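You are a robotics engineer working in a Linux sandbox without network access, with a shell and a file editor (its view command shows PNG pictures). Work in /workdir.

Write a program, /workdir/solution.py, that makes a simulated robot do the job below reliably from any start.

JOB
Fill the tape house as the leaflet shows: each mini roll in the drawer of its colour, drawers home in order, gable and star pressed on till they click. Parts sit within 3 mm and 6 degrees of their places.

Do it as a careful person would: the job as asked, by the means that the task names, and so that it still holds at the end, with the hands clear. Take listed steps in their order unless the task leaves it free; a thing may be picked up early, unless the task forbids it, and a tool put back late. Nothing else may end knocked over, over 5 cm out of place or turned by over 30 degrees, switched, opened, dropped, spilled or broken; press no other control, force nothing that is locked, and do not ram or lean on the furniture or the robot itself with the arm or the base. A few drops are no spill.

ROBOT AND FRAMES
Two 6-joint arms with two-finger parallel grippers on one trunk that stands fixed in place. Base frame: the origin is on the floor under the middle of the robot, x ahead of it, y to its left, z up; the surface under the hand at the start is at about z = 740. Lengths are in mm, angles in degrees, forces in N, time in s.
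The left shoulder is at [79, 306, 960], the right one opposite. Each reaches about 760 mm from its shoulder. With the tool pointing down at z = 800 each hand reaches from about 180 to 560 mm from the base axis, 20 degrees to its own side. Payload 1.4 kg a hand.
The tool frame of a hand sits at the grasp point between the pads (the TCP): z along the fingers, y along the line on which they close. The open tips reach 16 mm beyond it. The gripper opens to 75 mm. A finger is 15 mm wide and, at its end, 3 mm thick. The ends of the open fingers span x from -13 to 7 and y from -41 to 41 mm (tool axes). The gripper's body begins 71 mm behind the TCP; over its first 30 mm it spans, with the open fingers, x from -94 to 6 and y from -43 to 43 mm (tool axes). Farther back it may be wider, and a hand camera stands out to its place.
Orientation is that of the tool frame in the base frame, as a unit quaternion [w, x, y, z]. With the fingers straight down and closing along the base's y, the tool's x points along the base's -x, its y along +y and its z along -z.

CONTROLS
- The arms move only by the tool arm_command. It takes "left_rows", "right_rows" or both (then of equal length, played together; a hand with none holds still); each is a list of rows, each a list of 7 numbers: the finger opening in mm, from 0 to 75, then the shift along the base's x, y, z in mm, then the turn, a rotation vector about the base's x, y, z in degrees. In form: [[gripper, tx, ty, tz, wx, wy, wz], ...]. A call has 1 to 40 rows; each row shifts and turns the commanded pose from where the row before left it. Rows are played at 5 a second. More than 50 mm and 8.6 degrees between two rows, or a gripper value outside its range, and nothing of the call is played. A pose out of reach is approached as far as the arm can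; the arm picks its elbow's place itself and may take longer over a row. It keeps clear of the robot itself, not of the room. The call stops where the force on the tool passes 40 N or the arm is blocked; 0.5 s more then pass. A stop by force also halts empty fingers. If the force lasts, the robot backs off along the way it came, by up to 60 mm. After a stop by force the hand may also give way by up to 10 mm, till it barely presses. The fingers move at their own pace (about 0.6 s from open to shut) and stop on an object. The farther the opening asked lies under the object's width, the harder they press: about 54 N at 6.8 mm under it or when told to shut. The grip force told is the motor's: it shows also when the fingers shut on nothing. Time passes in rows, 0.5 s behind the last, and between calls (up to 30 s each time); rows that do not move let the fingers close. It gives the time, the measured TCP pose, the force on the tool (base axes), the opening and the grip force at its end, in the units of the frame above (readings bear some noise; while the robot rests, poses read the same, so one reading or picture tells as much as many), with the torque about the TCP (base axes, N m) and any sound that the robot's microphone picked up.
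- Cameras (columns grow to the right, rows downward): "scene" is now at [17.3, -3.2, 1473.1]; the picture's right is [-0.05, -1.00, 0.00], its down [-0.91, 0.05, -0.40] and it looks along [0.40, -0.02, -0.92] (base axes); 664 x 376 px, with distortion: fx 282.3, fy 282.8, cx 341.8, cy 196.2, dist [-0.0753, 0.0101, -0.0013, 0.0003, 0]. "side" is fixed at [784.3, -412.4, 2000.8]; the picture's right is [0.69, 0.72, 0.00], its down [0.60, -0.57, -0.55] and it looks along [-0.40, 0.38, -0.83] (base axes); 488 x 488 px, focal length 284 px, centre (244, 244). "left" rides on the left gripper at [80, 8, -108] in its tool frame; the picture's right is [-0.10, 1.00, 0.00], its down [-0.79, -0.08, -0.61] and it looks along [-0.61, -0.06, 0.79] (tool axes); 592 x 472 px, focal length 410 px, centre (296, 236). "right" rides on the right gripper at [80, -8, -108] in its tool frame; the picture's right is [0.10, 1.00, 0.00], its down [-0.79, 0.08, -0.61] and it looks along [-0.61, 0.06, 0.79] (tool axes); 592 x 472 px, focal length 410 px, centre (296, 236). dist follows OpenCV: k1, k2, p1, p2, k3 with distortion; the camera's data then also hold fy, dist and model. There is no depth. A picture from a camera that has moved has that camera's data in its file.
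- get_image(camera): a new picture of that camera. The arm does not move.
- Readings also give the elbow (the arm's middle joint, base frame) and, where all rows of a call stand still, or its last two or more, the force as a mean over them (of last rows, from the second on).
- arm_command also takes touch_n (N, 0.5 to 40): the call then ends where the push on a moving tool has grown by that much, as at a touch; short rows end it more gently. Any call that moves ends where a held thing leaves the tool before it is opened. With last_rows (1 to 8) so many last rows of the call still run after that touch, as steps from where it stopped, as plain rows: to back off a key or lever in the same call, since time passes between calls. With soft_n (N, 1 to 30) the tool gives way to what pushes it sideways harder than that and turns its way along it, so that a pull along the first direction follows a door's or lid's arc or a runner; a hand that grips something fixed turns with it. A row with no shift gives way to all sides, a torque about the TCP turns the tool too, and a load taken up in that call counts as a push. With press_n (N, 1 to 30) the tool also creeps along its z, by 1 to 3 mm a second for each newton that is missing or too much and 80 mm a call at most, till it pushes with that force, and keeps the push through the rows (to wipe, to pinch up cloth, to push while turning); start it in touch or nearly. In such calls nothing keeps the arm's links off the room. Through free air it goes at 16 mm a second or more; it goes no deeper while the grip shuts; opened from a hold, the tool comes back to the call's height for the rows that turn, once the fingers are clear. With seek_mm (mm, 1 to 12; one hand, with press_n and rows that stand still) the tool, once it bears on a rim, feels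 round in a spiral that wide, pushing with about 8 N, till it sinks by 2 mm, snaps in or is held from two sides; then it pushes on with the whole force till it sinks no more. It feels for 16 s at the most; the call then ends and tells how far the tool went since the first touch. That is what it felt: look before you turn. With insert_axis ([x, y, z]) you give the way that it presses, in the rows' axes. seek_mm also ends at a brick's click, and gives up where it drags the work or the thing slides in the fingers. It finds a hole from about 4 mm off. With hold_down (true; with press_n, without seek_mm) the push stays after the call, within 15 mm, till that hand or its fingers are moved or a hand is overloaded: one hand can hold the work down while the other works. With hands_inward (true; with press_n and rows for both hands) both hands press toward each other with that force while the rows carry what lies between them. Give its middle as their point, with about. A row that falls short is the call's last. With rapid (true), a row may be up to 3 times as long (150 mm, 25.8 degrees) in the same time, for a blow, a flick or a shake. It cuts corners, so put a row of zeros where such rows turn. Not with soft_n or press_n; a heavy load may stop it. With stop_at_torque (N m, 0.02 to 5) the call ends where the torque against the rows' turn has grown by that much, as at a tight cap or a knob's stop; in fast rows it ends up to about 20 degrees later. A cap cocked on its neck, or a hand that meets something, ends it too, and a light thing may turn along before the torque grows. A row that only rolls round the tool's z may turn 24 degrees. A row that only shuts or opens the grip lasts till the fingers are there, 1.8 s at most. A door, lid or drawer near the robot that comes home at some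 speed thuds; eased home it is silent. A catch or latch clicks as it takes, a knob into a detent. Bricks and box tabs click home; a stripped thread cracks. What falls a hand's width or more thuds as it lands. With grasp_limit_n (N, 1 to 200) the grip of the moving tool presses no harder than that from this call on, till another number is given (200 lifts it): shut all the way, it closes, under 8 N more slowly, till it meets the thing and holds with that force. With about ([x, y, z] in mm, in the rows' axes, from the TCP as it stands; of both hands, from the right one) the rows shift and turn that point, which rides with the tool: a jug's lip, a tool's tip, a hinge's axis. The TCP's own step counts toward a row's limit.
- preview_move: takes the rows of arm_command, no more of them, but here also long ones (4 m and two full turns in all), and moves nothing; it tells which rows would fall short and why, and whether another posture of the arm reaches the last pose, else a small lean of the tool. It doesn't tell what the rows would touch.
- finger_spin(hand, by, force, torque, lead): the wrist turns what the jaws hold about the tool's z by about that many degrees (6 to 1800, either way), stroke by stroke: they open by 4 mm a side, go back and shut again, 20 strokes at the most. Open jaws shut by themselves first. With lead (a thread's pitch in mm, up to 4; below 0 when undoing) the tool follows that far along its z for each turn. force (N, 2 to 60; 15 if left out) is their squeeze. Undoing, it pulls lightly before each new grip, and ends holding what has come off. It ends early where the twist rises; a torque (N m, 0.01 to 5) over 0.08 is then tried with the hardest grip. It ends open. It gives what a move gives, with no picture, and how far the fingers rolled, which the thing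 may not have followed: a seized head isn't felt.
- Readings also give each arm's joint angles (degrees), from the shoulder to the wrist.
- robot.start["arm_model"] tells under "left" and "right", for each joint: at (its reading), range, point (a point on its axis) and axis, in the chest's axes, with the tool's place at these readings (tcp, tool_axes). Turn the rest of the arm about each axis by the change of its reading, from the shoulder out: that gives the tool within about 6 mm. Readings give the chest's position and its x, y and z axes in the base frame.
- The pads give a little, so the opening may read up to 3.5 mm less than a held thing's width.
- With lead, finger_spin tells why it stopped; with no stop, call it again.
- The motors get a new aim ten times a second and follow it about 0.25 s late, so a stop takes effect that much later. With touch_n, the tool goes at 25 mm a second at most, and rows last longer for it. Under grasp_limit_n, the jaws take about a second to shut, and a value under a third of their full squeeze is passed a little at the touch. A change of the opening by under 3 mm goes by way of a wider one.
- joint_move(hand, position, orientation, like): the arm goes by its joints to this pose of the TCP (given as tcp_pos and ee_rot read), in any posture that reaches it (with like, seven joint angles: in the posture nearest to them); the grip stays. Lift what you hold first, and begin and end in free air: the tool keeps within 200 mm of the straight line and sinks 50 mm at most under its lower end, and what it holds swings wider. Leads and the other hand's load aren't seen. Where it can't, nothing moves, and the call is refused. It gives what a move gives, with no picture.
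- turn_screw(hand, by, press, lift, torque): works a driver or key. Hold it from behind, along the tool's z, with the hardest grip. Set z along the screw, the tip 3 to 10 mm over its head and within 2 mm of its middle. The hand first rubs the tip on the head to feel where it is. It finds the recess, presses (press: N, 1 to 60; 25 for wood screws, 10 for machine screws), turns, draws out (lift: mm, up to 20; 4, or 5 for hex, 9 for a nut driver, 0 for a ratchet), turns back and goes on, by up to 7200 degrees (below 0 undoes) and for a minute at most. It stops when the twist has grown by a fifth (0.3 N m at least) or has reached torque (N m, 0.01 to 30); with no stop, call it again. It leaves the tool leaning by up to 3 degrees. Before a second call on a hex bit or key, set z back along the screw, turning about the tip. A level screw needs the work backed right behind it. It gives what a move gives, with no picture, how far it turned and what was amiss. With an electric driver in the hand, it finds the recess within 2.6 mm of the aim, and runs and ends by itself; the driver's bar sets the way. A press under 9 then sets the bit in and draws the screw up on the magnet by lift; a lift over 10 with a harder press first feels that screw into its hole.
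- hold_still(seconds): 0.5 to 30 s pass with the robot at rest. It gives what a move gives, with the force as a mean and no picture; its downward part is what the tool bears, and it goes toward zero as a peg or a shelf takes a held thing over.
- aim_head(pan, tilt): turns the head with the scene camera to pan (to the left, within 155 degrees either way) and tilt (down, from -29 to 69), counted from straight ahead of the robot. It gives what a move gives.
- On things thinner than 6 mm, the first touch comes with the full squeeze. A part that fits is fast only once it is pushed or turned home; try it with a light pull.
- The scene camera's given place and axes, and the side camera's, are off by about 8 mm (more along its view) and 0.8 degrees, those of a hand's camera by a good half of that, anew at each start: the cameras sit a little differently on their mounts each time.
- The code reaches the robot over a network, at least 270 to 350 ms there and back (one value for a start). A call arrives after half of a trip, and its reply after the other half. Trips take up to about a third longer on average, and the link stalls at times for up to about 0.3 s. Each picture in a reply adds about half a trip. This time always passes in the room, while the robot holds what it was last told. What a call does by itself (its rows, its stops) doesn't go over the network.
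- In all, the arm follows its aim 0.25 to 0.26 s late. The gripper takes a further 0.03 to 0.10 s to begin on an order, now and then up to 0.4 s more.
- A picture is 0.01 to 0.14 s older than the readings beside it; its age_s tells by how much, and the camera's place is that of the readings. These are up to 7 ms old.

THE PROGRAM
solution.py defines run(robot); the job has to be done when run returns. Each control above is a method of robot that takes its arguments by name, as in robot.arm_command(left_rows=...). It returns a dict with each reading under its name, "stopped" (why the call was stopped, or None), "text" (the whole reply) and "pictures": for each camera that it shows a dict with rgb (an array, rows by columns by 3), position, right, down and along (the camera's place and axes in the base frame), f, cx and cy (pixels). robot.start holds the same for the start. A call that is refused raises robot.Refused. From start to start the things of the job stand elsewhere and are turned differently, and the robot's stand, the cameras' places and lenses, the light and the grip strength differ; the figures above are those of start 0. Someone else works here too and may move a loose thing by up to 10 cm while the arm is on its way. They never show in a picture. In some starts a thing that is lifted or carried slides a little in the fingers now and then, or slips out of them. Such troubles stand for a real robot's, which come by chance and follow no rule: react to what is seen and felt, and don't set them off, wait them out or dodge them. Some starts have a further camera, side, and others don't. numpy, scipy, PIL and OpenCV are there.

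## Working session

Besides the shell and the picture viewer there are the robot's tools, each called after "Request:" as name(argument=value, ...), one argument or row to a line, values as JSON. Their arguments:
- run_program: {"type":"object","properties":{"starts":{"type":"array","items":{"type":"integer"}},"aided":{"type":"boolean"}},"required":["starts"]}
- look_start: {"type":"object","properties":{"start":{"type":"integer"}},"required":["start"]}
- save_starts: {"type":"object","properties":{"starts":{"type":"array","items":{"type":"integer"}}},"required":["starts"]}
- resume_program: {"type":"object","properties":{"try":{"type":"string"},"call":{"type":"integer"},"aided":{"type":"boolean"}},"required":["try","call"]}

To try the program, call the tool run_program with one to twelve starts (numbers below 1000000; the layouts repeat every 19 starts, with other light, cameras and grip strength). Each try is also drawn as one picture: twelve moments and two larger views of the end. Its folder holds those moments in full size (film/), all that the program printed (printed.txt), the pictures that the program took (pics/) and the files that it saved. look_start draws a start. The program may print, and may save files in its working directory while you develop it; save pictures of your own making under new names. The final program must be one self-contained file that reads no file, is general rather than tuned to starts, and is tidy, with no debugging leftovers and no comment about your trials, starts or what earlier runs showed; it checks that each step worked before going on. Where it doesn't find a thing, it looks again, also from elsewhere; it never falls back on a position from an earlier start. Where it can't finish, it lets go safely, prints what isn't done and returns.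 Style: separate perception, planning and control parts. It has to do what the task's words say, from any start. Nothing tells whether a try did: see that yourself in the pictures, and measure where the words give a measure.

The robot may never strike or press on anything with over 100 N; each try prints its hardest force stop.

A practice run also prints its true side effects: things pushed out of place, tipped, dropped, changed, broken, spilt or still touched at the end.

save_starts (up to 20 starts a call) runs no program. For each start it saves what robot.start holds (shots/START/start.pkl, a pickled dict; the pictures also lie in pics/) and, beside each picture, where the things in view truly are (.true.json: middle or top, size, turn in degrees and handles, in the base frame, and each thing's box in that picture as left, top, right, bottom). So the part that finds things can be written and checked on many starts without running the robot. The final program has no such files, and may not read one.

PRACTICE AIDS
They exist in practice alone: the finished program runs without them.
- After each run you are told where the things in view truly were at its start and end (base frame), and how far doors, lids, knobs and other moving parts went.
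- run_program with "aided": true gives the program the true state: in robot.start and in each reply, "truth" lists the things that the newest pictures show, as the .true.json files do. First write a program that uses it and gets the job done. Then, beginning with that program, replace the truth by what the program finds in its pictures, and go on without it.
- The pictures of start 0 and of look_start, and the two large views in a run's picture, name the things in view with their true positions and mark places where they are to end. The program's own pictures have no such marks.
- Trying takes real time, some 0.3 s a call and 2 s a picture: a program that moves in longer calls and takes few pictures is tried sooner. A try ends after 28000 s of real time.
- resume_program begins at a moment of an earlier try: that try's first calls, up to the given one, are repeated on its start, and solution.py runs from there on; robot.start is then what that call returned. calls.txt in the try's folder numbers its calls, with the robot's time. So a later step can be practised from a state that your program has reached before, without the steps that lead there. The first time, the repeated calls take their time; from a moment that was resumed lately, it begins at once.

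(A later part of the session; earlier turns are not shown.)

View /workdir/v/a.png

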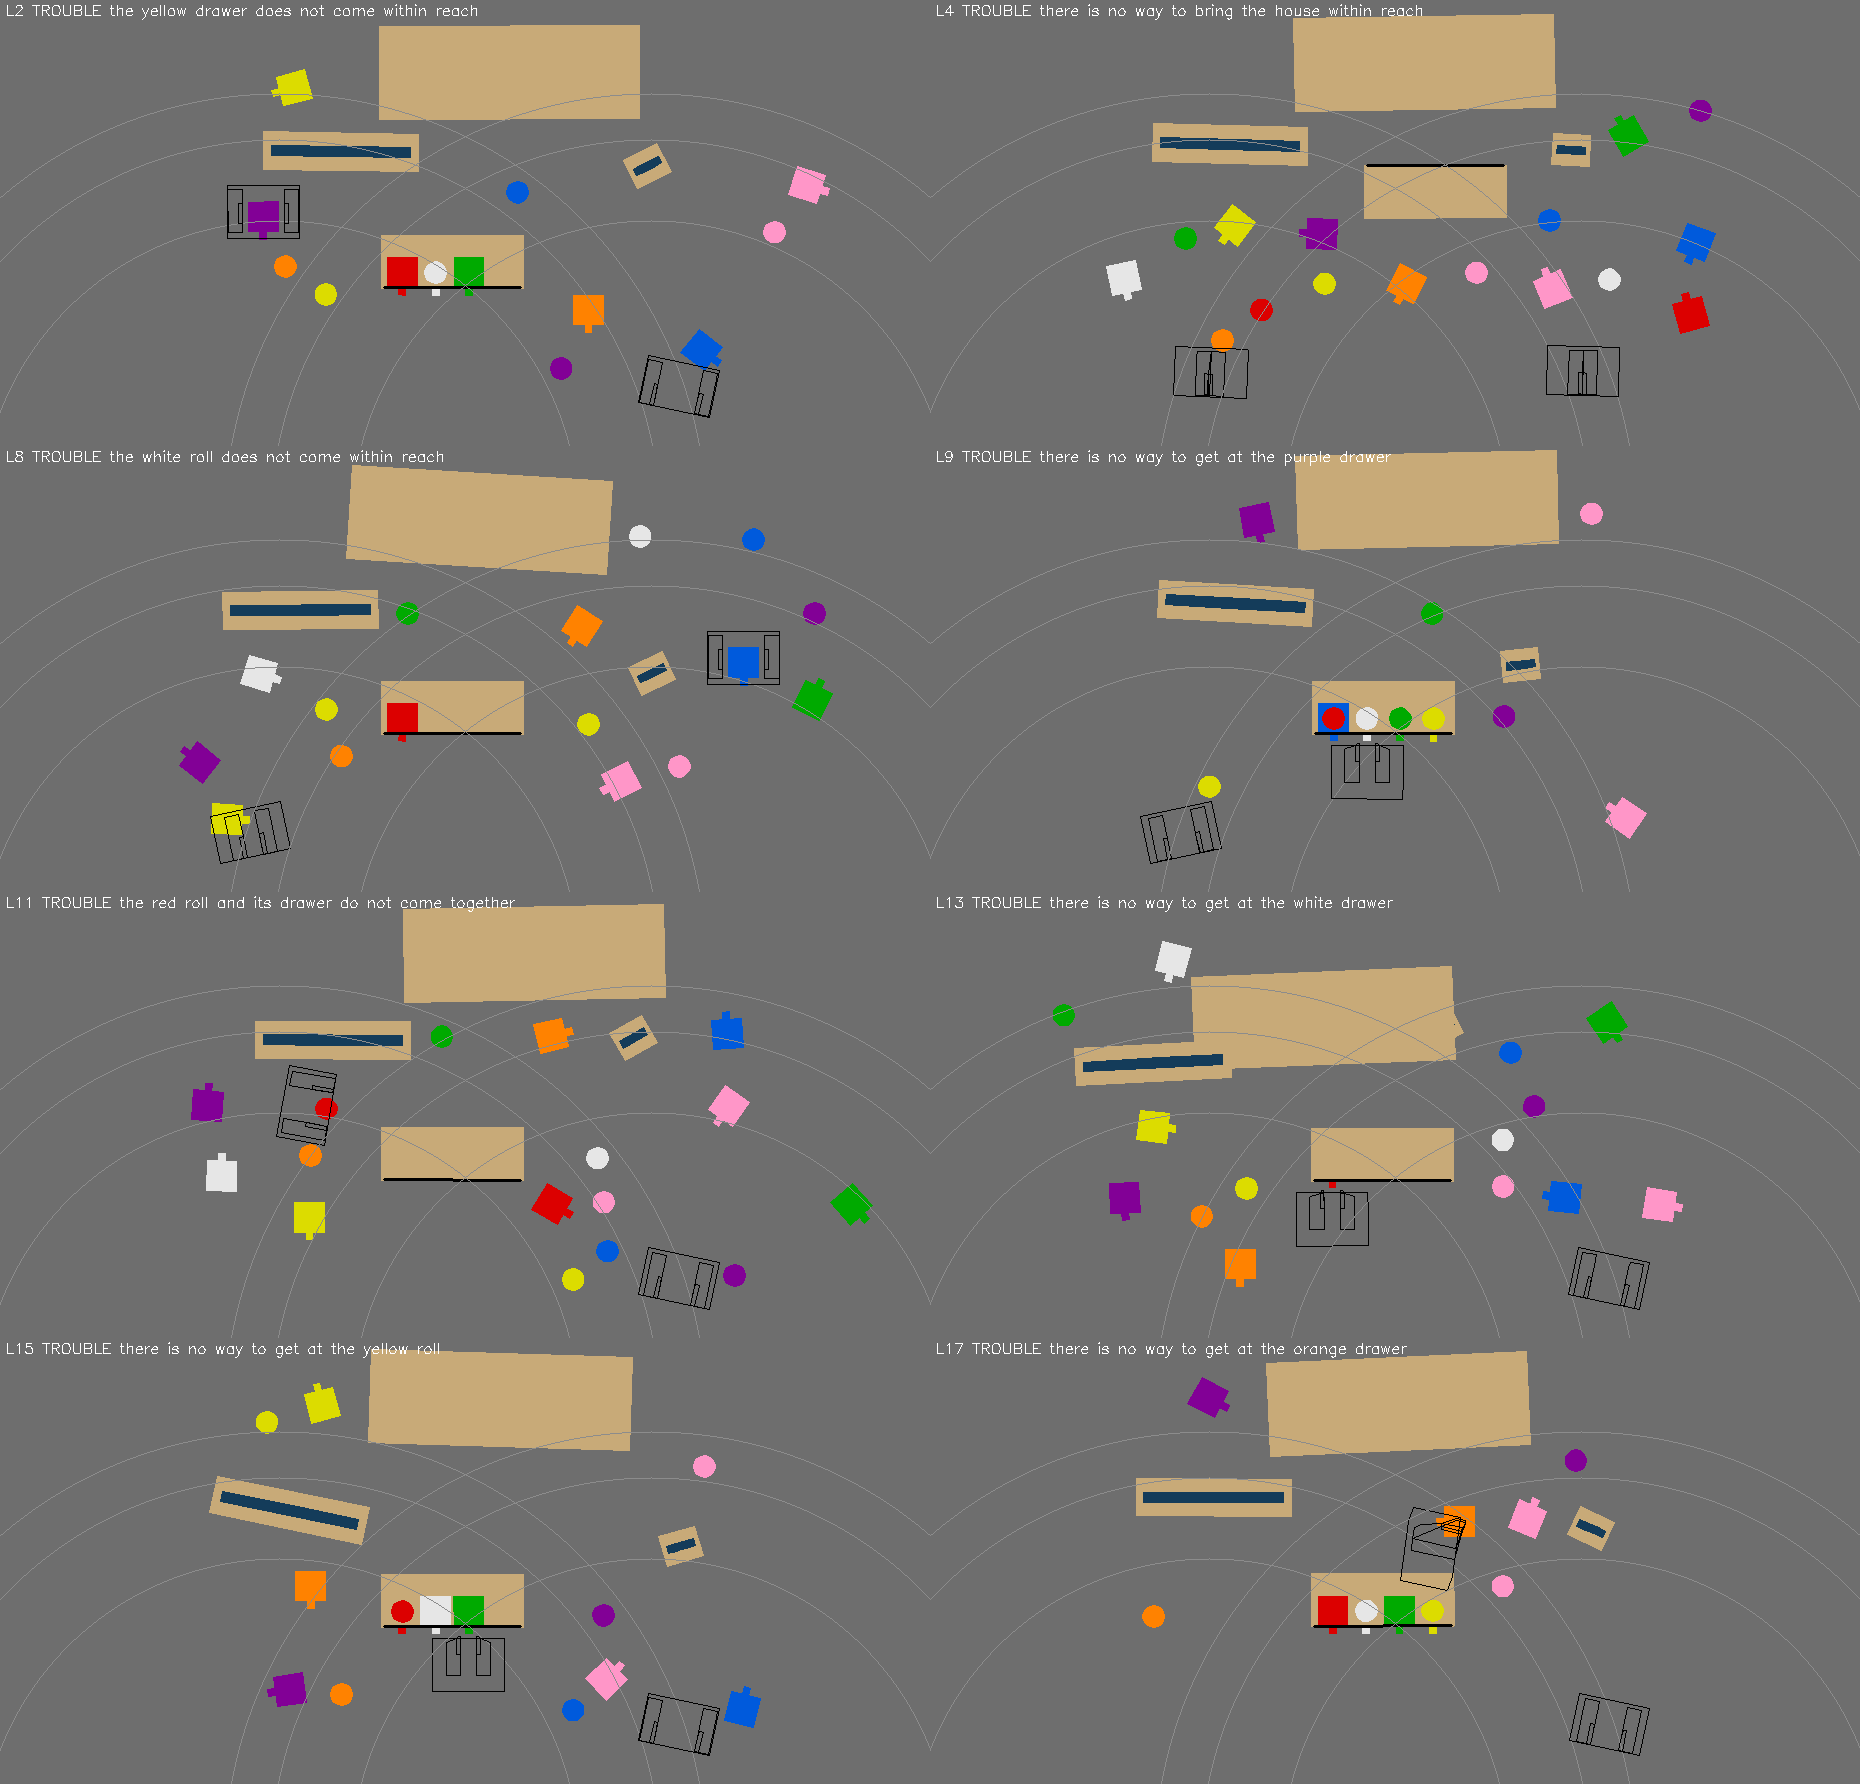

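```bash
cd /workdir/dev; python3 - <<'E'
from ed import *
sub('30','"""The joint angles for tool poses; not a number where the arm is too short."""','"""The joint angles for tool poses. Where the arm is too short, the elbow is past its limit by as much."""',
'np.arccos(np.where(np.abs(cosine) <= 1, cosine, np.nan))','np.arccos(cosine.clip(-1, 1))',
'np.degrees(lift), np.degrees(elbow),','np.degrees(lift), np.degrees(elbow) - 100 * (cosine - 1).clip(0),',
'np.nan_to_num(np.minimum(joints - JOINT_LOW, JOINT_HIGH - joints).min(axis=-1), nan=-90.0)','np.minimum(joints - JOINT_LOW, JOINT_HIGH - joints).min(axis=-1)')
sub('70','if np.isnan(joints).any():','if slack(joints).min() < -6.0:',
'''        joints = self.chain.solve(camera_of(data) @ self.tool_from_camera)
        self.read(np.where(np.isnan(joints), self.joints, joints), self.opening)
''','''        self.read(self.chain.solve(camera_of(data) @ self.tool_from_camera), self.opening)
''')
sub('66','''            totals = np.nan_to_num(totals, nan=np.inf)
''','','move.cost < 1e6','np.isfinite(move.cost)')
sub('64','''    HOLDER: [Grasp(''','''    BLOCK: [Grasp(pinch((0, 0, 11 + tilt / 12), 6.0, yaw, tilt), 50.0 if yaw % 180 else 60.0, 24.0, tilt_cost(tilt))
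            for tilt in (15, 30, 40, 47) for yaw in (0, 90, 180, 270)],
    HOLDER: [Grasp(''')
cut('64','def remoteness(',None,'''def remoteness(world, places):
    """How hard a small part is to get at: its distance from the nearer shoulder, and more behind a large thing."""
    ways = np.array([arm.chain.shoulder for arm in world.arms])[:, None] * (1, 1, 0) - places[:, :3, 3] * (1, 1, 0)
    way = ways[np.linalg.norm(ways, axis=2).argmin(axis=0), np.arange(len(places))]
    reach = np.linalg.norm(way, axis=1)
    line = places[:, None, :3, 3] + (way / reach[:, None])[:, None] * np.arange(30, 150, 15)[:, None]
    large = placed(thing for thing in world.things if thing.shape not in SMALL)
    hidden = (36.0 - room_among(large, line + (0, 0, 8))).clip(0, 60)
    return np.maximum(reach, 560 + reach / 20) + 2.0 * hidden


def awkwardness(places, holds):
    """How hard a thing is to take at these places, by the best of some holds (arms, each with a grasp)."""
    return np.min([grasp.cost / 3 + 3.0 * (15.0 - slack(arm.solve(places @ grasp.seat))).clip(0)
                   for arm, grasp in holds], axis=0)


def swings(world, thing):
    """Ways to swing a long thing about one end with the shut fingers at the other, each with its goals."""
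    front, back = thing.shape.bulk.bounds[:, 0]
    middle, half = shift((front + back) / 2), (back - front) / 2
    full = bool(world.borne_by(thing))
    for face, end, yaw, tilt in zip(*grid((0, 180), (1, -1), (-40, -20, 0, 20, 40), (30, 38, 48))):
        pivot = thing.pose @ middle @ turn("z", face) @ shift(y=-end * 110.0)
        slant = math.tan(math.radians(tilt)) * math.cos(math.radians(yaw))
        touches = [((-half - 14.0, end * 100, 5.0), -end)]
        if thing.shape is HOLDER:
            touches.append(((13 + 20 * slant, end * 92, 20.0) if full else (35 + 11 * slant, end * 100, 5.0), end))
        for spot, sense in touches:
            seat = middle @ turn("z", face) @ fingertip(spot, yaw, tilt)
            goals = pivot @ turn("z", sense * np.arange(10.0, 66.0, 5.0)) @ inverse(pivot) @ thing.pose
            yield Grasp(seat, 0.0, 30.0, 30 + tilt_cost(tilt) + abs(yaw) / 2), goals


def shoves(world, thing, home):
    """All ways to slide a large thing, with goals around its place and around a home."""
    x, y, yaw = grid((0, -40, -80, -140, 40, 80, 140), (0, -50, 50, -110, 110), np.arange(-90, 91, 15))
    goals = shift(x, y) @ thing.pose @ turn("z", yaw)
    x, y, yaw = grid((0, -30, -70, 30, 70, 120), (0, -35, 35, -90, 90), np.arange(-180, 180, 15))
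    middle = shift(thing.shape.bulk.centre[0])
    goals = np.vstack([goals, shift(x, y) @ home @ middle @ turn("z", yaw) @ inverse(middle)])
    goals = goals[np.abs(wrap(yaw_of(goals) - yaw_of(thing.pose))) < 130]
    grasps = GRASPS[thing.shape]
    if thing.shape is HOLDER and world.borne_by(thing):
        grasps = [grasp._replace(seat=GABLE_IN_HOLDER @ grasp.seat, cost=grasp.cost + 60) for grasp in GRASPS[GABLE]]
    return [(grasp, goals) for grasp in grasps] + ([] if thing.shape is BLOCK else list(swings(world, thing)))


def zone(points, height):
    """The patch of the table that lies under those of some points that are lower than a height, as an obstacle."""
    spots = points[points[..., 2] < TABLE + height][:, :2]
    spots = (spots[:, None] + circle(10.0, 6)).reshape(-1, 2).round(-1)
    return Shape([prism(spots[ConvexHull(spots).vertices], 2, (-200, 200))], 1000.0), shift(z=TABLE)


def swept(world, thing, move, height):
    """The zone through which a thing and the hand pass in a slide."""
    poses = sweep(thing, move.goal)
    tools = poses @ move.grasp.seat
    hand, radii = Space(world, move.arm).balls(tools, move.arm.solve(tools), np.full(len(tools), move.grasp.opening))
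    hand[..., 2] -= radii
    return zone(np.concatenate([hand, carry(poses, thing.shape.skin)], axis=1), height)


def intrusion(zones, shape, places):
    """How deep a shape at each of these places lies in some zones."""
    points = carry(places, shape.skin[::5])
    depths = [(8.0 - area.bulk.distance(carry(inverse(place), points.reshape(-1, 3)))).clip(0) for area, place in zones]
    depths = np.sum(depths, axis=0).reshape(len(places), -1)
    return depths.max(axis=1) + 2.0 * depths.mean(axis=1)
''')
sub('64','''def plan_slide(world, thing, choices, score, least_gain, hooked=False):
    """The slide over the table that lowers a score most, or None. Choices are grasps, each with its goals.

    Small parts that can be lifted away do not bar a slide; they are listed as its blockers.
    """
    family = world.family(thing)
''','''def plan_slide(world, thing, choices, score, least_gain, ignore=()):
    """The slide over the table that lowers a score most, or None. Choices are grasps, each with its goals.

    Small parts that can be lifted away do not bar a slide; they are listed as its blockers.
    """
    family = world.family(thing)
''','''    ignored = [member for other in loose for member in world.family(other)] + family
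    fixed = placed(other for other in world.things if other not in ignored)
''','''    ignored = [member for other in (*loose, *ignore) for member in world.family(other)]
    fixed = placed(other for other in world.things if other not in ignored + family)
''','''        goals_of = {id(grasp): goals for grasp, goals in choices}
        grasps = [grasp for grasp, _ in choices]
        for cost, grasp in takeable(world, arm, thing.pose, grasps, ignored[:len(ignored) - len(family) + hooked])[:14]:
            goals = goals_of[id(grasp)]
            scores = score(goals)
''','''        for cost, grasp in takeable(world, arm, thing.pose, grasps, ignored + family * (thing.shape in SMALL))[:20]:
            goals = goals_of[id(grasp)]
            if id(goals) not in scores_of:
                scores_of[id(goals)] = score(goals)
            scores = scores_of[id(goals)]
''','''    options = []
    for arm in world.arms:
        for cost, grasp in takeable(world, arm, thing.pose, grasps, ignored +''','''    grasps, goals_of = [grasp for grasp, _ in choices], {id(grasp): goals for grasp, goals in choices}
    options, scores_of = [], {}
    for arm in world.arms:
        for cost, grasp in takeable(world, arm, thing.pose, grasps, ignored +''','Space(world, move.arm, ignored)','Space(world, move.arm, ignored + family)',
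'def graspable(world, thing):\n    return any(takeable(world, arm, thing.pose, GRASPS[thing.shape]) for arm in world.arms)',
'def graspable(world, thing):\n    return any(takeable(world, arm, thing.pose, GRASPS[thing.shape]) for arm in world.arms)')
cut('66','def plan_house_slide','def plan_clearing','''def plan_house_slide(world, house):
    """A slide that brings the house nearer to its work place, or else one after which it can be gripped."""
    holds = list(itertools.product(world.arms, GRASPS[HOUSE]))
    choices = shoves(world, house, WORK_PLACE)
    return (plan_slide(world, house, [choice for choice in choices if choice[0].width], astray, 12.0)
            or plan_slide(world, house, choices, lambda places: awkwardness(places, holds), 3.0))


def plan_fetching(world, thing, ignore=()):
    """A way to draw a small part nearer by its hollow."""
    return plan_slide(world, thing, list(hooks(world, thing)), lambda places: remoteness(world, places), 10.0, ignore)


def plan_way(world, thing):
    """A large thing that bars the way to a small part, and the zone that it has to leave; or None."""
    movable = [other for other in world.things if other.shape in (HOUSE, HOLDER, BLOCK)]
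    for ignore in (*([other] for other in movable), movable):
        ignored = [member for other in ignore for member in world.family(other)]
        moves = [Move(cost, arm, grasp, thing.pose) for arm in world.arms
                 for cost, grasp in takeable(world, arm, thing.pose, GRASPS[thing.shape], ignored)]
        move = min(moves, key=lambda move: move.cost, default=None) or plan_fetching(world, thing, ignore)
        if move:
            way = swept(world, thing, move, 100.0)
            return max(ignore, key=lambda other: intrusion([way], other.shape, other.pose[None])[0]), way
    return None


''')
sub('66','''def plan_station(''','''def at_station(house, drawer):
    return (np.abs((inverse(house.pose) @ drawer.pose)[:2, 3] - (-115, 0)) < (25, 70)).all()


def plan_station(''')
cut('85','    def slide(self','    def bring_house','''    def slide(self, thing, move):
        """Slides a thing, or else first lifts what is in its way."""
        for blocker in move.blockers:
            self.clear(blocker, [swept(self.world, thing, move, 40.0)])
        if not move.blockers:
            slide(thing, move)

''')
cut('85','    def fetch(','    def fill(','''    def fetch(self, thing):
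        """Draws a small part nearer, and slides large things out of its way, till it can be taken."""
        for _ in range(14):
            if graspable(self.world, thing):
                return
            move = plan_fetching(self.world, thing)
            if move:
                self.slide(thing, move)
            else:
                self.make_way(*required(plan_way(self.world, thing), f"get at the {thing}"))
        raise Trouble(f"the {thing} does not come within reach")

    def make_way(self, thing, way):
        home = self.homes[thing]
        zones = [way] if thing is self.house else [way, self.work_zone()]

        def score(places):
            return 3.0 * intrusion(zones, thing.shape, places) + 0.2 * displacement(thing.shape, places, home)

        move = plan_slide(self.world, thing, shoves(self.world, thing, home), score, 5.0)
        self.slide(thing, required(move, f"move the {thing} aside"))

    def gather(self):
        """Brings near those small parts that could not be taken with the house at its work place."""
        world = self.world
        parts = [thing for thing in world.things if thing.shape in SMALL and not thing.bearer]
        for thing in sorted(parts, key=lambda thing: remoteness(world, thing.pose[None])[0]):
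            if not handy(world, self.house, thing):
                self.fetch(thing)
                self.clear(thing)

''')
sub('85','if ready and self.in_work_zone(drawer):','if ready and at_station(self.house, drawer):','''        self.house = self.kit[HOUSE]
''','''        self.house = self.kit[HOUSE]
        self.homes = {self.house: WORK_PLACE, **{self.kit[shape]: self.kit[shape].pose for shape in (HOLDER, BLOCK)}}
''')
sub('66','''def plan_house_slide(''','''def displacement(shape, places, home):
    """How far the corners of a shape are from where they would be at its home, at the most."""
    corners = box(*shape.bulk.bounds.T)
    return np.linalg.norm(carry(places, corners) - carry(home, corners), axis=-1).max(axis=-1)


def handy(world, house, thing):
    """Whether a small part could be taken with the house at its work place."""
    grasps = GRASPS[thing.shape]
    for arm in world.arms:
        space = Space(world, arm, ignore=world.family(house))
        space.obstacles += [(HOUSE, shift(x) @ WORK_PLACE) for x in (0, 25)] * bool(thing.pose[0, 3] > 560)
        if np.isfinite(landing_costs(space, thing.pose @ np.array([grasp.seat for grasp in grasps]), grasps)).any():
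            return True
    return False


def plan_house_slide(''')
sub('20','''        self.points, self.directions = (np''' ,'''        self.points, self.directions = (np''') if 0 else 0
E
sed -i "s/J.persist(J.bring_house)/J.persist(J.gather);J.persist(J.bring_house)/; s/'find','lose')/'find','lose','Job.make_way','Job.fetch','Job.bring_house')/" e9.py
sed -i "s/for p in('010','009','008')/for p in('014','010','009','008')/" mock.py
sed 's/NC=8/NC=0/' e9.py > e12.py; time python3 mock.py e12.py
```

```text
L0/0 cpu5 carry2 slide1 stow0 !!0  []
L1/0 cpu7 carry1 slide5 stow0 !!3 TROUBLE the right arm finds no clear way 
L2/0 cpu7 carry5 slide3 stow0 !!0  []
L3/0 cpu6 carry3 slide2 stow0 !!0  []
L4/0 cpu8 carry3 slide3 stow0 !!0  []
L5/0 cpu7 carry6 slide2 stow0 !!0  []
L6/0 cpu7 carry4 slide2 stow0 !!0  []
L7/0 cpu3 carry1 slide1 stow0 !!0  []
L8/0 cpu14 carry6 slide2 stow0 !!3 TROUBLE there is no way to get at the blue roll 
L9/0 cpu6 carry0 slide0 stow0 !!3 TROUBLE there is no way to get at the pink roll 
L10/0 cpu5 carry3 slide2 stow0 !!0  []
L11/0 cpu4 carry3 slide1 stow0 !!0  []
L12/0 cpu12 carry6 slide5 stow0 !!0  []
L13/0 cpu5 carry0 slide0 stow0 !!3 TROUBLE there is no way to get at the white drawer 
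L14/0 cpu5 carry4 slide1 stow0 !!0  []
L15/0 cpu5 carry1 slide0 stow0 !!3 TROUBLE there is no way to get at the yellow drawer 
L16/0 cpu4 carry2 slide1 stow0 !!0  []
L17/0 cpu10 carry2 slide1 stow0 !!3 TROUBLE there is no way to get at the purple drawer 
L18/0 cpu3 carry1 slide1 stow0 !!0  []
real	1m6.295s
user	1m58.162s
sys	0m2.845s
```

```bash
cd /workdir/dev; cat > h8.py <<'E'
from lib import *
W=World();A=ArmModel('left',np.array([0,0,960.]),W.estimate);W.arms.append(A);W.estimate.mean[:]=0;A.read(np.array([0,0,90,80,90,0.]),0)
S=Space(W,A)
for low in(28,20):
  JOINT_LOW[2]=low
  for zt in(9,18):
    for tilt in(45,52,58,62,66,70):
        o=[]
        for roll in(0,30,60,75,90,105,114):
            r=np.arange(600,800,2.);T=shift(60+r,300,740+zt)@pointing(0,tilt,roll)@shift(z=-16.);room=S.room(T,0.);ok=slack(A.solve(T))>2
            o.append('%3d(%3.0f)'%(r[ok].max(),room[ok][-1]) if ok.any() else '   -    ')
        print(low,zt,tilt,*o)
E
python3 h8.py; python3 - <<'E'
import pickle,glob,numpy as np
for L in range(19):
    f=sorted(glob.glob('/workdir/runs/0*_start%d/world.pkl'%L));f=[x for x in f if x.split('/')[3][:3] in('008','009','010')][-1];T,F,_=pickle.load(open(f,'rb'))
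    print(L,[(n[0],int(P[0,3]),int(P[1,3]),int(np.hypot(P[0,3]-60,abs(P[1,3])-300))) for n,P,*_ in T if n in('roll','drawer') and np.hypot(P[0,3]-60,abs(P[1,3])-300)>660],F[0][12:15].round(),F[1][12:15].round())
E
```

```text
28 9 45 680(  4) 684(  4) 694(  5) 702(  6) 708(  7) 716(  5) 720(  5)
28 9 52 704(  2) 708(  3) 716(  4) 722(  5) 728(  6) 734(  4) 738( -4)
28 9 58 722(-13) 726( -7) 732(  4) 736(  5) 740(  6) 744( -8) 748(-17)
28 9 62 734(-24) 734(-17) 740(  3) 744(  4) 746(  1) 750(-16) 752(-25)
28 9 66 742(-34) 744(-27) 746( -1) 748( -3) 752( -6) 754(-24) 756(-33)
28 9 70 750(-44) 750(-37) 752(-10) 752(-10) 754(-13) 756(-32) 756(-41)
28 18 45 680( 13) 684( 13) 694( 14) 702( 15) 710( 16) 716( 14) 722( 14)
28 18 52 704( 11) 708( 12) 716( 13) 722( 14) 728( 15) 734( 13) 738(  5)
28 18 58 724( -4) 726(  2) 732( 13) 736( 14) 742( 15) 746(  1) 748( -8)
28 18 62 734(-15) 736( -8) 740( 12) 744( 13) 748( 10) 752( -7) 754(-16)
28 18 66 744(-25) 744(-18) 748(  8) 750(  6) 754(  3) 756(-15) 758(-24)
28 18 70 750(-35) 752(-28) 754( -1) 754( -1) 756( -4) 758(-23) 758(-32)
20 9 45 684(  4) 688(  4) 698(  5) 706(  6) 712(  7) 720(  5) 724(  5)
20 9 52 708(  2) 712(  3) 720(  4) 726(  5) 732(  6) 738(  4) 742( -4)
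20 9 58 726(-13) 728( -7) 736(  4) 740(  5) 744(  6) 748( -8) 752(-17)
20 9 62 736(-24) 738(-17) 744(  3) 746(  4) 750(  1) 754(-16) 756(-25)
20 9 66 746(-34) 748(-27) 750( -1) 752( -3) 756( -6) 758(-24) 760(-33)
20 9 70 754(-44) 754(-37) 756(-10) 756(-10) 758(-13) 760(-32) 760(-41)
20 18 45 684( 13) 688( 13) 698( 14) 706( 15) 712( 16) 720( 14) 726( 14)
20 18 52 708( 11) 712( 12) 720( 13) 726( 14) 732( 15) 738( 13) 742(  5)
20 18 58 728( -4) 730(  2) 736( 13) 740( 14) 746( 15) 750(  1) 752( -8)
20 18 62 738(-15) 740( -8) 744( 12) 748( 13) 752( 10) 756( -7) 758(-16)
20 18 66 746(-25) 748(-18) 752(  8) 754(  6) 758(  3) 760(-15) 762(-24)
20 18 70 754(-35) 756(-28) 758( -1) 758( -1) 760( -4) 762(-23) 762(-32)
0 [('r', 680, -72, 661)] [ 5. -7.  5.] [ 5. -6.  8.]
1 [('d', 664, -29, 662), ('d', 743, -495, 711)] [1. 1. 5.] [-2.  2.  5.]
2 [('d', 758, 275, 698), ('d', 747, -364, 690)] [ 1.  8. 11.] [11.  1.  7.]
3 [('d', 754, 186, 703)] [ 8. -5.  7.] [-6. -3. -0.]
4 [('r', 721, -492, 688)] [ 6. -7.  8.] [12. -3.  5.]
5 [] [ 1.  1. -3.] [-5.  1.  8.]
6 [('d', 709, 80, 685)] [ 1. -5. -5.] [14. -3.  7.]
7 [] [0. 3. 7.] [-3.  0.  5.]
8 [('r', 754, -282, 694), ('r', 748, -465, 708)] [-5.  4.  6.] [-11.   9.  -7.]
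9 [('d', 780, 223, 724), ('r', 790, -317, 730)] [ 5. -4.  3.] [14. -4. -9.]
10 [] [-9.  6.  4.] [ 2. -1.  9.]
11 [('r', 666, 37, 660)] [-5. -7. 12.] [ 4. -6.  3.]
12 [('r', 728, -542, 710)] [-9. -8. 10.] [14. -7.  6.]
13 [('d', 790, 357, 733), ('r', 701, 534, 682)] [ 6. 23.  2.] [ 5. 21.  5.]
14 [] [-4. -1.  3.] [3. 5. 6.]
15 [('r', 763, 319, 704), ('d', 791, 230, 734)] [-7.  2. -4.] [3. 2. 5.]
16 [] [-4. -3. 15.] [-2. -2.  2.]
17 [] [ -7. -11.  10.] [  9. -12.   5.]
18 [] [-8. -6.  1.] [-9. -5.  1.]
```

```bash
cd /workdir/dev; python3 - <<'E'
from ed import *
sub('64','CUPS = {ROLL: (15.0, 10.85, 7.0), DRAWER: (26.0, 21.0, 9.0)}','# The hollows of small parts: the height of the rim, the radius, and how deep a fingertip may go in.\nCUPS = {ROLL: (15.0, 10.85, (7.0, 5.5, 4.0)), DRAWER: (26.0, 21.0, (12.0, 9.0, 6.0))}',
'rim, radius, depth = CUPS','rim, radius, depths = CUPS')
cut('64','    for yaw, tilt, roll in zip(*grid((-25, 0, 25)','HOOK_POINTS = np','''    for yaw, tilt, roll in zip(*grid((-25, 0, 25), (20, 35, 45, 50, 55, 60), (0, -40, 40, -75, 75, -100, 100))):
        tool = pointing(yaw, tilt, roll)
        points = carry(tool, HOOK_POINTS)
        for rank, depth in enumerate(depths):
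            sunk = points[points[:, 2] < points[:, 2].min() + depth]
            middle = (sunk.min(axis=0) + sunk.max(axis=0)) / 2
            spare = radius - np.linalg.norm((sunk - middle)[:, :2], axis=1).max()
            if spare > 0.5:
                spot = (-max(0.0, spare - 3), 0.0, rim - depth / 2)
                cost = tilt_cost(tilt) + abs(roll) / 8 + 5.0 * max(0.0, 3 - spare) + 10.0 * rank
                yield Grasp(inverse(thing.pose) @ outward @ pose(spot - middle) @ tool, 0.0, 20.0, cost), goals


''')
E
time python3 mock.py e12.py 8 9 13 15 17 2; python3 mock.py e12.py 1 -v | grep -v -e ' release' -e ' clasp' -e ' pick' -e ' set_down' | cut -c1-160
```

```text
L8/0 cpu13 carry9 slide4 stow0 !!0  []
L9/0 cpu15 carry5 slide4 stow0 !!0  []
L13/0 cpu5 carry0 slide0 stow0 !!3 TROUBLE there is no way to get at the white drawer 
L15/0 cpu18 carry7 slide6 stow0 !!0  []
L17/0 cpu10 carry2 slide1 stow0 !!3 TROUBLE there is no way to get at the purple drawer 
L2/0 cpu6 carry5 slide3 stow0 !!0  []
2 fetch green drawer
2 slide green drawer Move(right c610 w0 tilt55 -> [ 554. -495.] yaw-89 [])
3 carry_out green drawer Move(right c39 w48 tilt0 -> [ 525. -500.] yaw60 [])
3 fetch orange drawer
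4 carry_out purple roll Move(right c59 w35 tilt40 -> [ 550. -225.] yaw0 [])
5 slide orange drawer Move(right c623 w0 tilt45 -> [ 665. -220.] yaw58 [])
6 carry_out purple roll Move(right c21 w35 tilt0 -> [ 425. -200.] yaw0 [])
8 slide orange drawer Move(right c588 w0 tilt35 -> [ 481. -269.] yaw58 [])
8 carry_out orange drawer Move(right c16 w48 tilt15 -> [ 475. -275.] yaw0 [])
8 bring_house
9 carry_out yellow drawer Move(left c55 w60 tilt0 -> [525. 325.] yaw0 [])
9 carry_out red drawer Move(right c74 w48 tilt30 -> [ 450. -375.] yaw0 [])
10 carry_out pink roll Move(left c41 w35 tilt0 -> [300. 225.] yaw0 [])
11 slide house Move(right c5 w56 tilt30 -> [435.  20.] yaw0 [])
L1/0 cpu11 carry7 slide4 stow0 !!0  []
real	0m35.340s
user	1m7.525s
sys	0m0.763s
```

```bash
cd /workdir/dev; python3 - <<'E'
from ed import *
sub('64','-max(0.0, spare - 3), 0.0','-max(0.0, spare - 2), 0.0')
E
sed 's/NC=8/NC=2/' e9.py > e11.py; sh mk.sh e11.py
```

```text
(no output)
```

Request:
run_program(
  starts=[3,7,13,17],
  aided=true,
)

```text
start 3: the program ran to its end; ended at 212 s after 114 calls; force stops 0; side effects: none; picture: runs/014_start3/film.png
truly, at the start (base frame, mm): plywood house middle [440.0, 14.0, 787.0], turned 0.0 degrees; little drawer middle [598.0, -319.0, 753.0], turned 40.0 degrees; mini roll middle [475.0, 264.0, 747.0], turned 91.0 degrees; little drawer middle [526.0, 401.0, 753.0], turned 1.0 degrees; mini roll middle [447.0, -563.0, 747.0], turned -155.0 degrees; little drawer middle [385.0, -387.0, 753.0], turned -95.0 degrees; mini roll middle [647.0, 120.0, 747.0], turned -176.0 degrees; little drawer middle [307.0, 119.0, 753.0], turned 31.0 degrees; mini roll middle [415.0, 128.0, 747.0], turned -56.0 degrees; little drawer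 middle [574.0, -487.0, 753.0], turned 49.0 degrees; mini roll middle [623.0, -84.0, 747.0], turned -158.0 degrees; little drawer middle [753.0, 184.0, 753.0], turned -86.0 degrees; mini roll middle [534.0, 228.0, 747.0], turned 27.0 degrees; little drawer middle [270.0, 358.0, 753.0], turned -51.0 degrees; mini roll middle [694.0, -363.0, 747.0], turned -4.0 degrees; little drawer middle [329.0, -239.0, 753.0], turned -83.0 degrees
truly, at the end (base frame, mm): plywood house middle [440.0, 14.0, 787.0], turned 0.0 degrees; little drawer middle [598.0, -319.0, 753.0], turned 40.0 degrees; mini roll middle [475.0, 264.0, 747.0], turned 91.0 degrees; little drawer middle [526.0, 401.0, 753.0], turned 1.0 degrees; mini roll middle [447.0, -563.0, 747.0], turned -155.0 degrees; little drawer middle [385.0, -387.0, 753.0], turned -95.0 degrees; mini roll middle [536.0, 316.0, 747.0], turned -176.0 degrees; little drawer middle [307.0, 119.0, 753.0], turned 31.0 degrees; mini roll middle [415.0, 128.0, 747.0], turned -56.0 degrees; little drawer middle [574.0, -487.0, 753.0], turned 49.0 degrees; mini roll middle [623.0, -84.0, 747.0], turned -158.0 degrees; little drawer middle [683.0, 106.0, 768.0], turned -49.0 degrees; mini roll middle [534.0, 228.0, 747.0], turned 27.0 degrees; little drawer middle [270.0, 358.0, 753.0], turned -51.0 degrees; mini roll middle [694.0, -363.0, 747.0], turned -4.0 degrees; little drawer middle [329.0, -239.0, 753.0], turned -83.0 degrees
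<run_path>.Trouble: the orange drawer cannot be found
calls 114 t 211.6 cpu 30

start 7: the program ran to its end; ended at 191 s after 110 calls; force stops 0; side effects: none; picture: runs/014_start7/film.png
truly, at the start (base frame, mm): plywood house middle [533.0, -153.0, 787.0], turned -84.0 degrees; little drawer middle [641.0, -261.0, 753.0], turned 118.0 degrees; mini roll middle [535.0, 258.0, 747.0], turned 63.0 degrees; little drawer middle [551.0, 130.0, 753.0], turned 103.0 degrees; mini roll middle [377.0, -318.0, 747.0], turned 55.0 degrees; little drawer middle [334.0, -493.0, 753.0], turned -38.0 degrees; mini roll middle [371.0, 38.0, 747.0], turned 158.0 degrees; little drawer middle [365.0, -135.0, 753.0], turned -59.0 degrees; mini roll middle [614.0, 282.0, 747.0], turned 86.0 degrees; little drawer middle [664.0, -458.0, 753.0], turned 21.0 degrees; mini roll middle [431.0, -544.0, 747.0], turned -130.0 degrees; little drawer middle [440.0, 211.0, 753.0], turned -103.0 degrees; mini roll middle [396.0, 325.0, 747.0], turned 61.0 degrees; little drawer middle [642.0, -168.0, 753.0], turned 39.0 degrees; mini roll middle [479.0, -651.0, 747.0], turned 174.0 degrees; little drawer middle [562.0, -434.0, 753.0], turned -107.0 degrees
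truly, at the end (base frame, mm): plywood house middle [533.0, -153.0, 787.0], turned -84.0 degrees; little drawer middle [598.0, -334.0, 770.0], turned 164.0 degrees; mini roll middle [535.0, 258.0, 747.0], turned 63.0 degrees; little drawer middle [551.0, 130.0, 753.0], turned 103.0 degrees; mini roll middle [377.0, -318.0, 747.0], turned 55.0 degrees; little drawer middle [334.0, -493.0, 753.0], turned -38.0 degrees; mini roll middle [371.0, 38.0, 747.0], turned 158.0 degrees; little drawer middle [365.0, -135.0, 753.0], turned -59.0 degrees; mini roll middle [614.0, 282.0, 747.0], turned 86.0 degrees; little drawer middle [664.0, -458.0, 753.0], turned 21.0 degrees; mini roll middle [431.0, -544.0, 747.0], turned -130.0 degrees; little drawer middle [440.0, 211.0, 753.0], turned -103.0 degrees; mini roll middle [396.0, 325.0, 747.0], turned 61.0 degrees; little drawer middle [642.0, -168.0, 753.0], turned 39.0 degrees; mini roll middle [479.0, -651.0, 747.0], turned 174.0 degrees; little drawer middle [492.0, -475.0, 753.0], turned -90.0 degrees
<run_path>.Trouble: the red drawer cannot be found
calls 110 t 190.2 cpu 31

start 13: the program ran to its end; ended at 166 s after 84 calls; force stops 0; side effects: none; picture: runs/014_start13/film.png
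truly, at the start (base frame, mm): plywood house middle [558.0, 30.0, 787.0], turned 94.0 degrees; little drawer middle [451.0, 110.0, 753.0], turned -146.0 degrees; mini roll middle [480.0, 193.0, 747.0], turned 93.0 degrees; little drawer middle [773.0, 327.0, 753.0], turned -105.0 degrees; mini roll middle [463.0, -171.0, 747.0], turned -48.0 degrees; little drawer middle [662.0, -376.0, 753.0], turned -57.0 degrees; mini roll middle [691.0, 503.0, 747.0], turned -166.0 degrees; little drawer middle [508.0, 356.0, 753.0], turned -7.0 degrees; mini roll middle [363.0, 285.0, 747.0], turned 17.0 degrees; little drawer middle [387.0, -295.0, 753.0], turned 174.0 degrees; mini roll middle [407.0, 213.0, 747.0], turned 119.0 degrees; little drawer middle [389.0, 409.0, 753.0], turned -88.0 degrees; mini roll middle [533.0, -253.0, 747.0], turned -98.0 degrees; little drawer middle [370.0, -460.0, 753.0], turned -9.0 degrees; gable middle [612.0, 361.0, 786.0], turned -88.0 degrees; star middle [663.0, -103.0, 782.0], turned -63.0 degrees
truly, at the end (base frame, mm): plywood house middle [558.0, 30.0, 787.0], turned 94.0 degrees; little drawer middle [451.0, 110.0, 753.0], turned -146.0 degrees; little drawer middle [773.0, 327.0, 753.0], turned -105.0 degrees; mini roll middle [463.0, -171.0, 747.0], turned -48.0 degrees; little drawer middle [662.0, -376.0, 753.0], turned -57.0 degrees; mini roll middle [691.0, 503.0, 747.0], turned -166.0 degrees; little drawer middle [439.0, 505.0, 753.0], turned -91.0 degrees; mini roll middle [363.0, 285.0, 747.0], turned 17.0 degrees; little drawer middle [387.0, -295.0, 753.0], turned 174.0 degrees; mini roll middle [620.0, -217.0, 747.0], turned 170.0 degrees; little drawer middle [340.0, 455.0, 753.0], turned -91.0 degrees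; mini roll middle [533.0, -253.0, 747.0], turned -98.0 degrees; little drawer middle [370.0, -460.0, 753.0], turned -9.0 degrees; mini roll middle [432.0, -104.0, 747.0], turned -141.0 degrees; gable middle [612.0, 361.0, 786.0], turned -88.0 degrees; star middle [663.0, -103.0, 782.0], turned -63.0 degrees
<run_path>.Trouble: the gable's rest does not show where it should
calls 84 t 164.5 cpu 37

start 17: the program ran to its end; ended at 199 s after 110 calls; force stops 0; side effects: none; picture: runs/014_start17/film.png
truly, at the start (base frame, mm): plywood house middle [542.0, 83.0, 787.0], turned -95.0 degrees; little drawer middle [515.0, -355.0, 753.0], turned 24.0 degrees; mini roll middle [499.0, 313.0, 747.0], turned -69.0 degrees; little drawer middle [378.0, 78.0, 753.0], turned 157.0 degrees; mini roll middle [308.0, -169.0, 747.0], turned -157.0 degrees; little drawer middle [566.0, -98.0, 753.0], turned 155.0 degrees; mini roll middle [268.0, 124.0, 747.0], turned -177.0 degrees; little drawer middle [377.0, 314.0, 753.0], turned -54.0 degrees; mini roll middle [563.0, 276.0, 747.0], turned 105.0 degrees; little drawer middle [567.0, -456.0, 753.0], turned 111.0 degrees; mini roll middle [425.0, -86.0, 747.0], turned 113.0 degrees; little drawer middle [665.0, 95.0, 753.0], turned -179.0 degrees; mini roll middle [460.0, 398.0, 747.0], turned 92.0 degrees; little drawer middle [801.0, 296.0, 753.0], turned -29.0 degrees; mini roll middle [713.0, -281.0, 747.0], turned 56.0 degrees; little drawer middle [623.0, -206.0, 753.0], turned 67.0 degrees
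truly, at the end (base frame, mm): plywood house middle [475.0, 52.0, 787.0], turned -80.0 degrees; little drawer middle [515.0, -355.0, 753.0], turned 24.0 degrees; little drawer middle [311.0, 231.0, 753.0], turned -91.0 degrees; mini roll middle [308.0, -169.0, 747.0], turned -157.0 degrees; little drawer middle [566.0, -98.0, 753.0], turned 155.0 degrees; little drawer middle [377.0, 314.0, 753.0], turned -54.0 degrees; little drawer middle [567.0, -456.0, 753.0], turned 111.0 degrees; mini roll middle [490.0, -169.0, 747.0], turned 114.0 degrees; little drawer middle [665.0, 95.0, 753.0], turned -179.0 degrees; little drawer middle [801.0, 296.0, 753.0], turned -29.0 degrees; mini roll middle [713.0, -281.0, 747.0], turned 56.0 degrees; little drawer middle [623.0, -206.0, 753.0], turned 67.0 degrees; mini roll middle [414.0, -166.0, 747.0], turned 154.0 degrees; gable middle [653.0, 302.0, 786.0], turned -90.0 degrees; star middle [602.0, -306.0, 782.0], turned -115.0 degrees; leaflet middle [821.0, 4.0, 873.0], turned -88.0 degrees
<run_path>.Trouble: the orange drawer does not show where it should
calls 110 t 197.7 cpu 28
```

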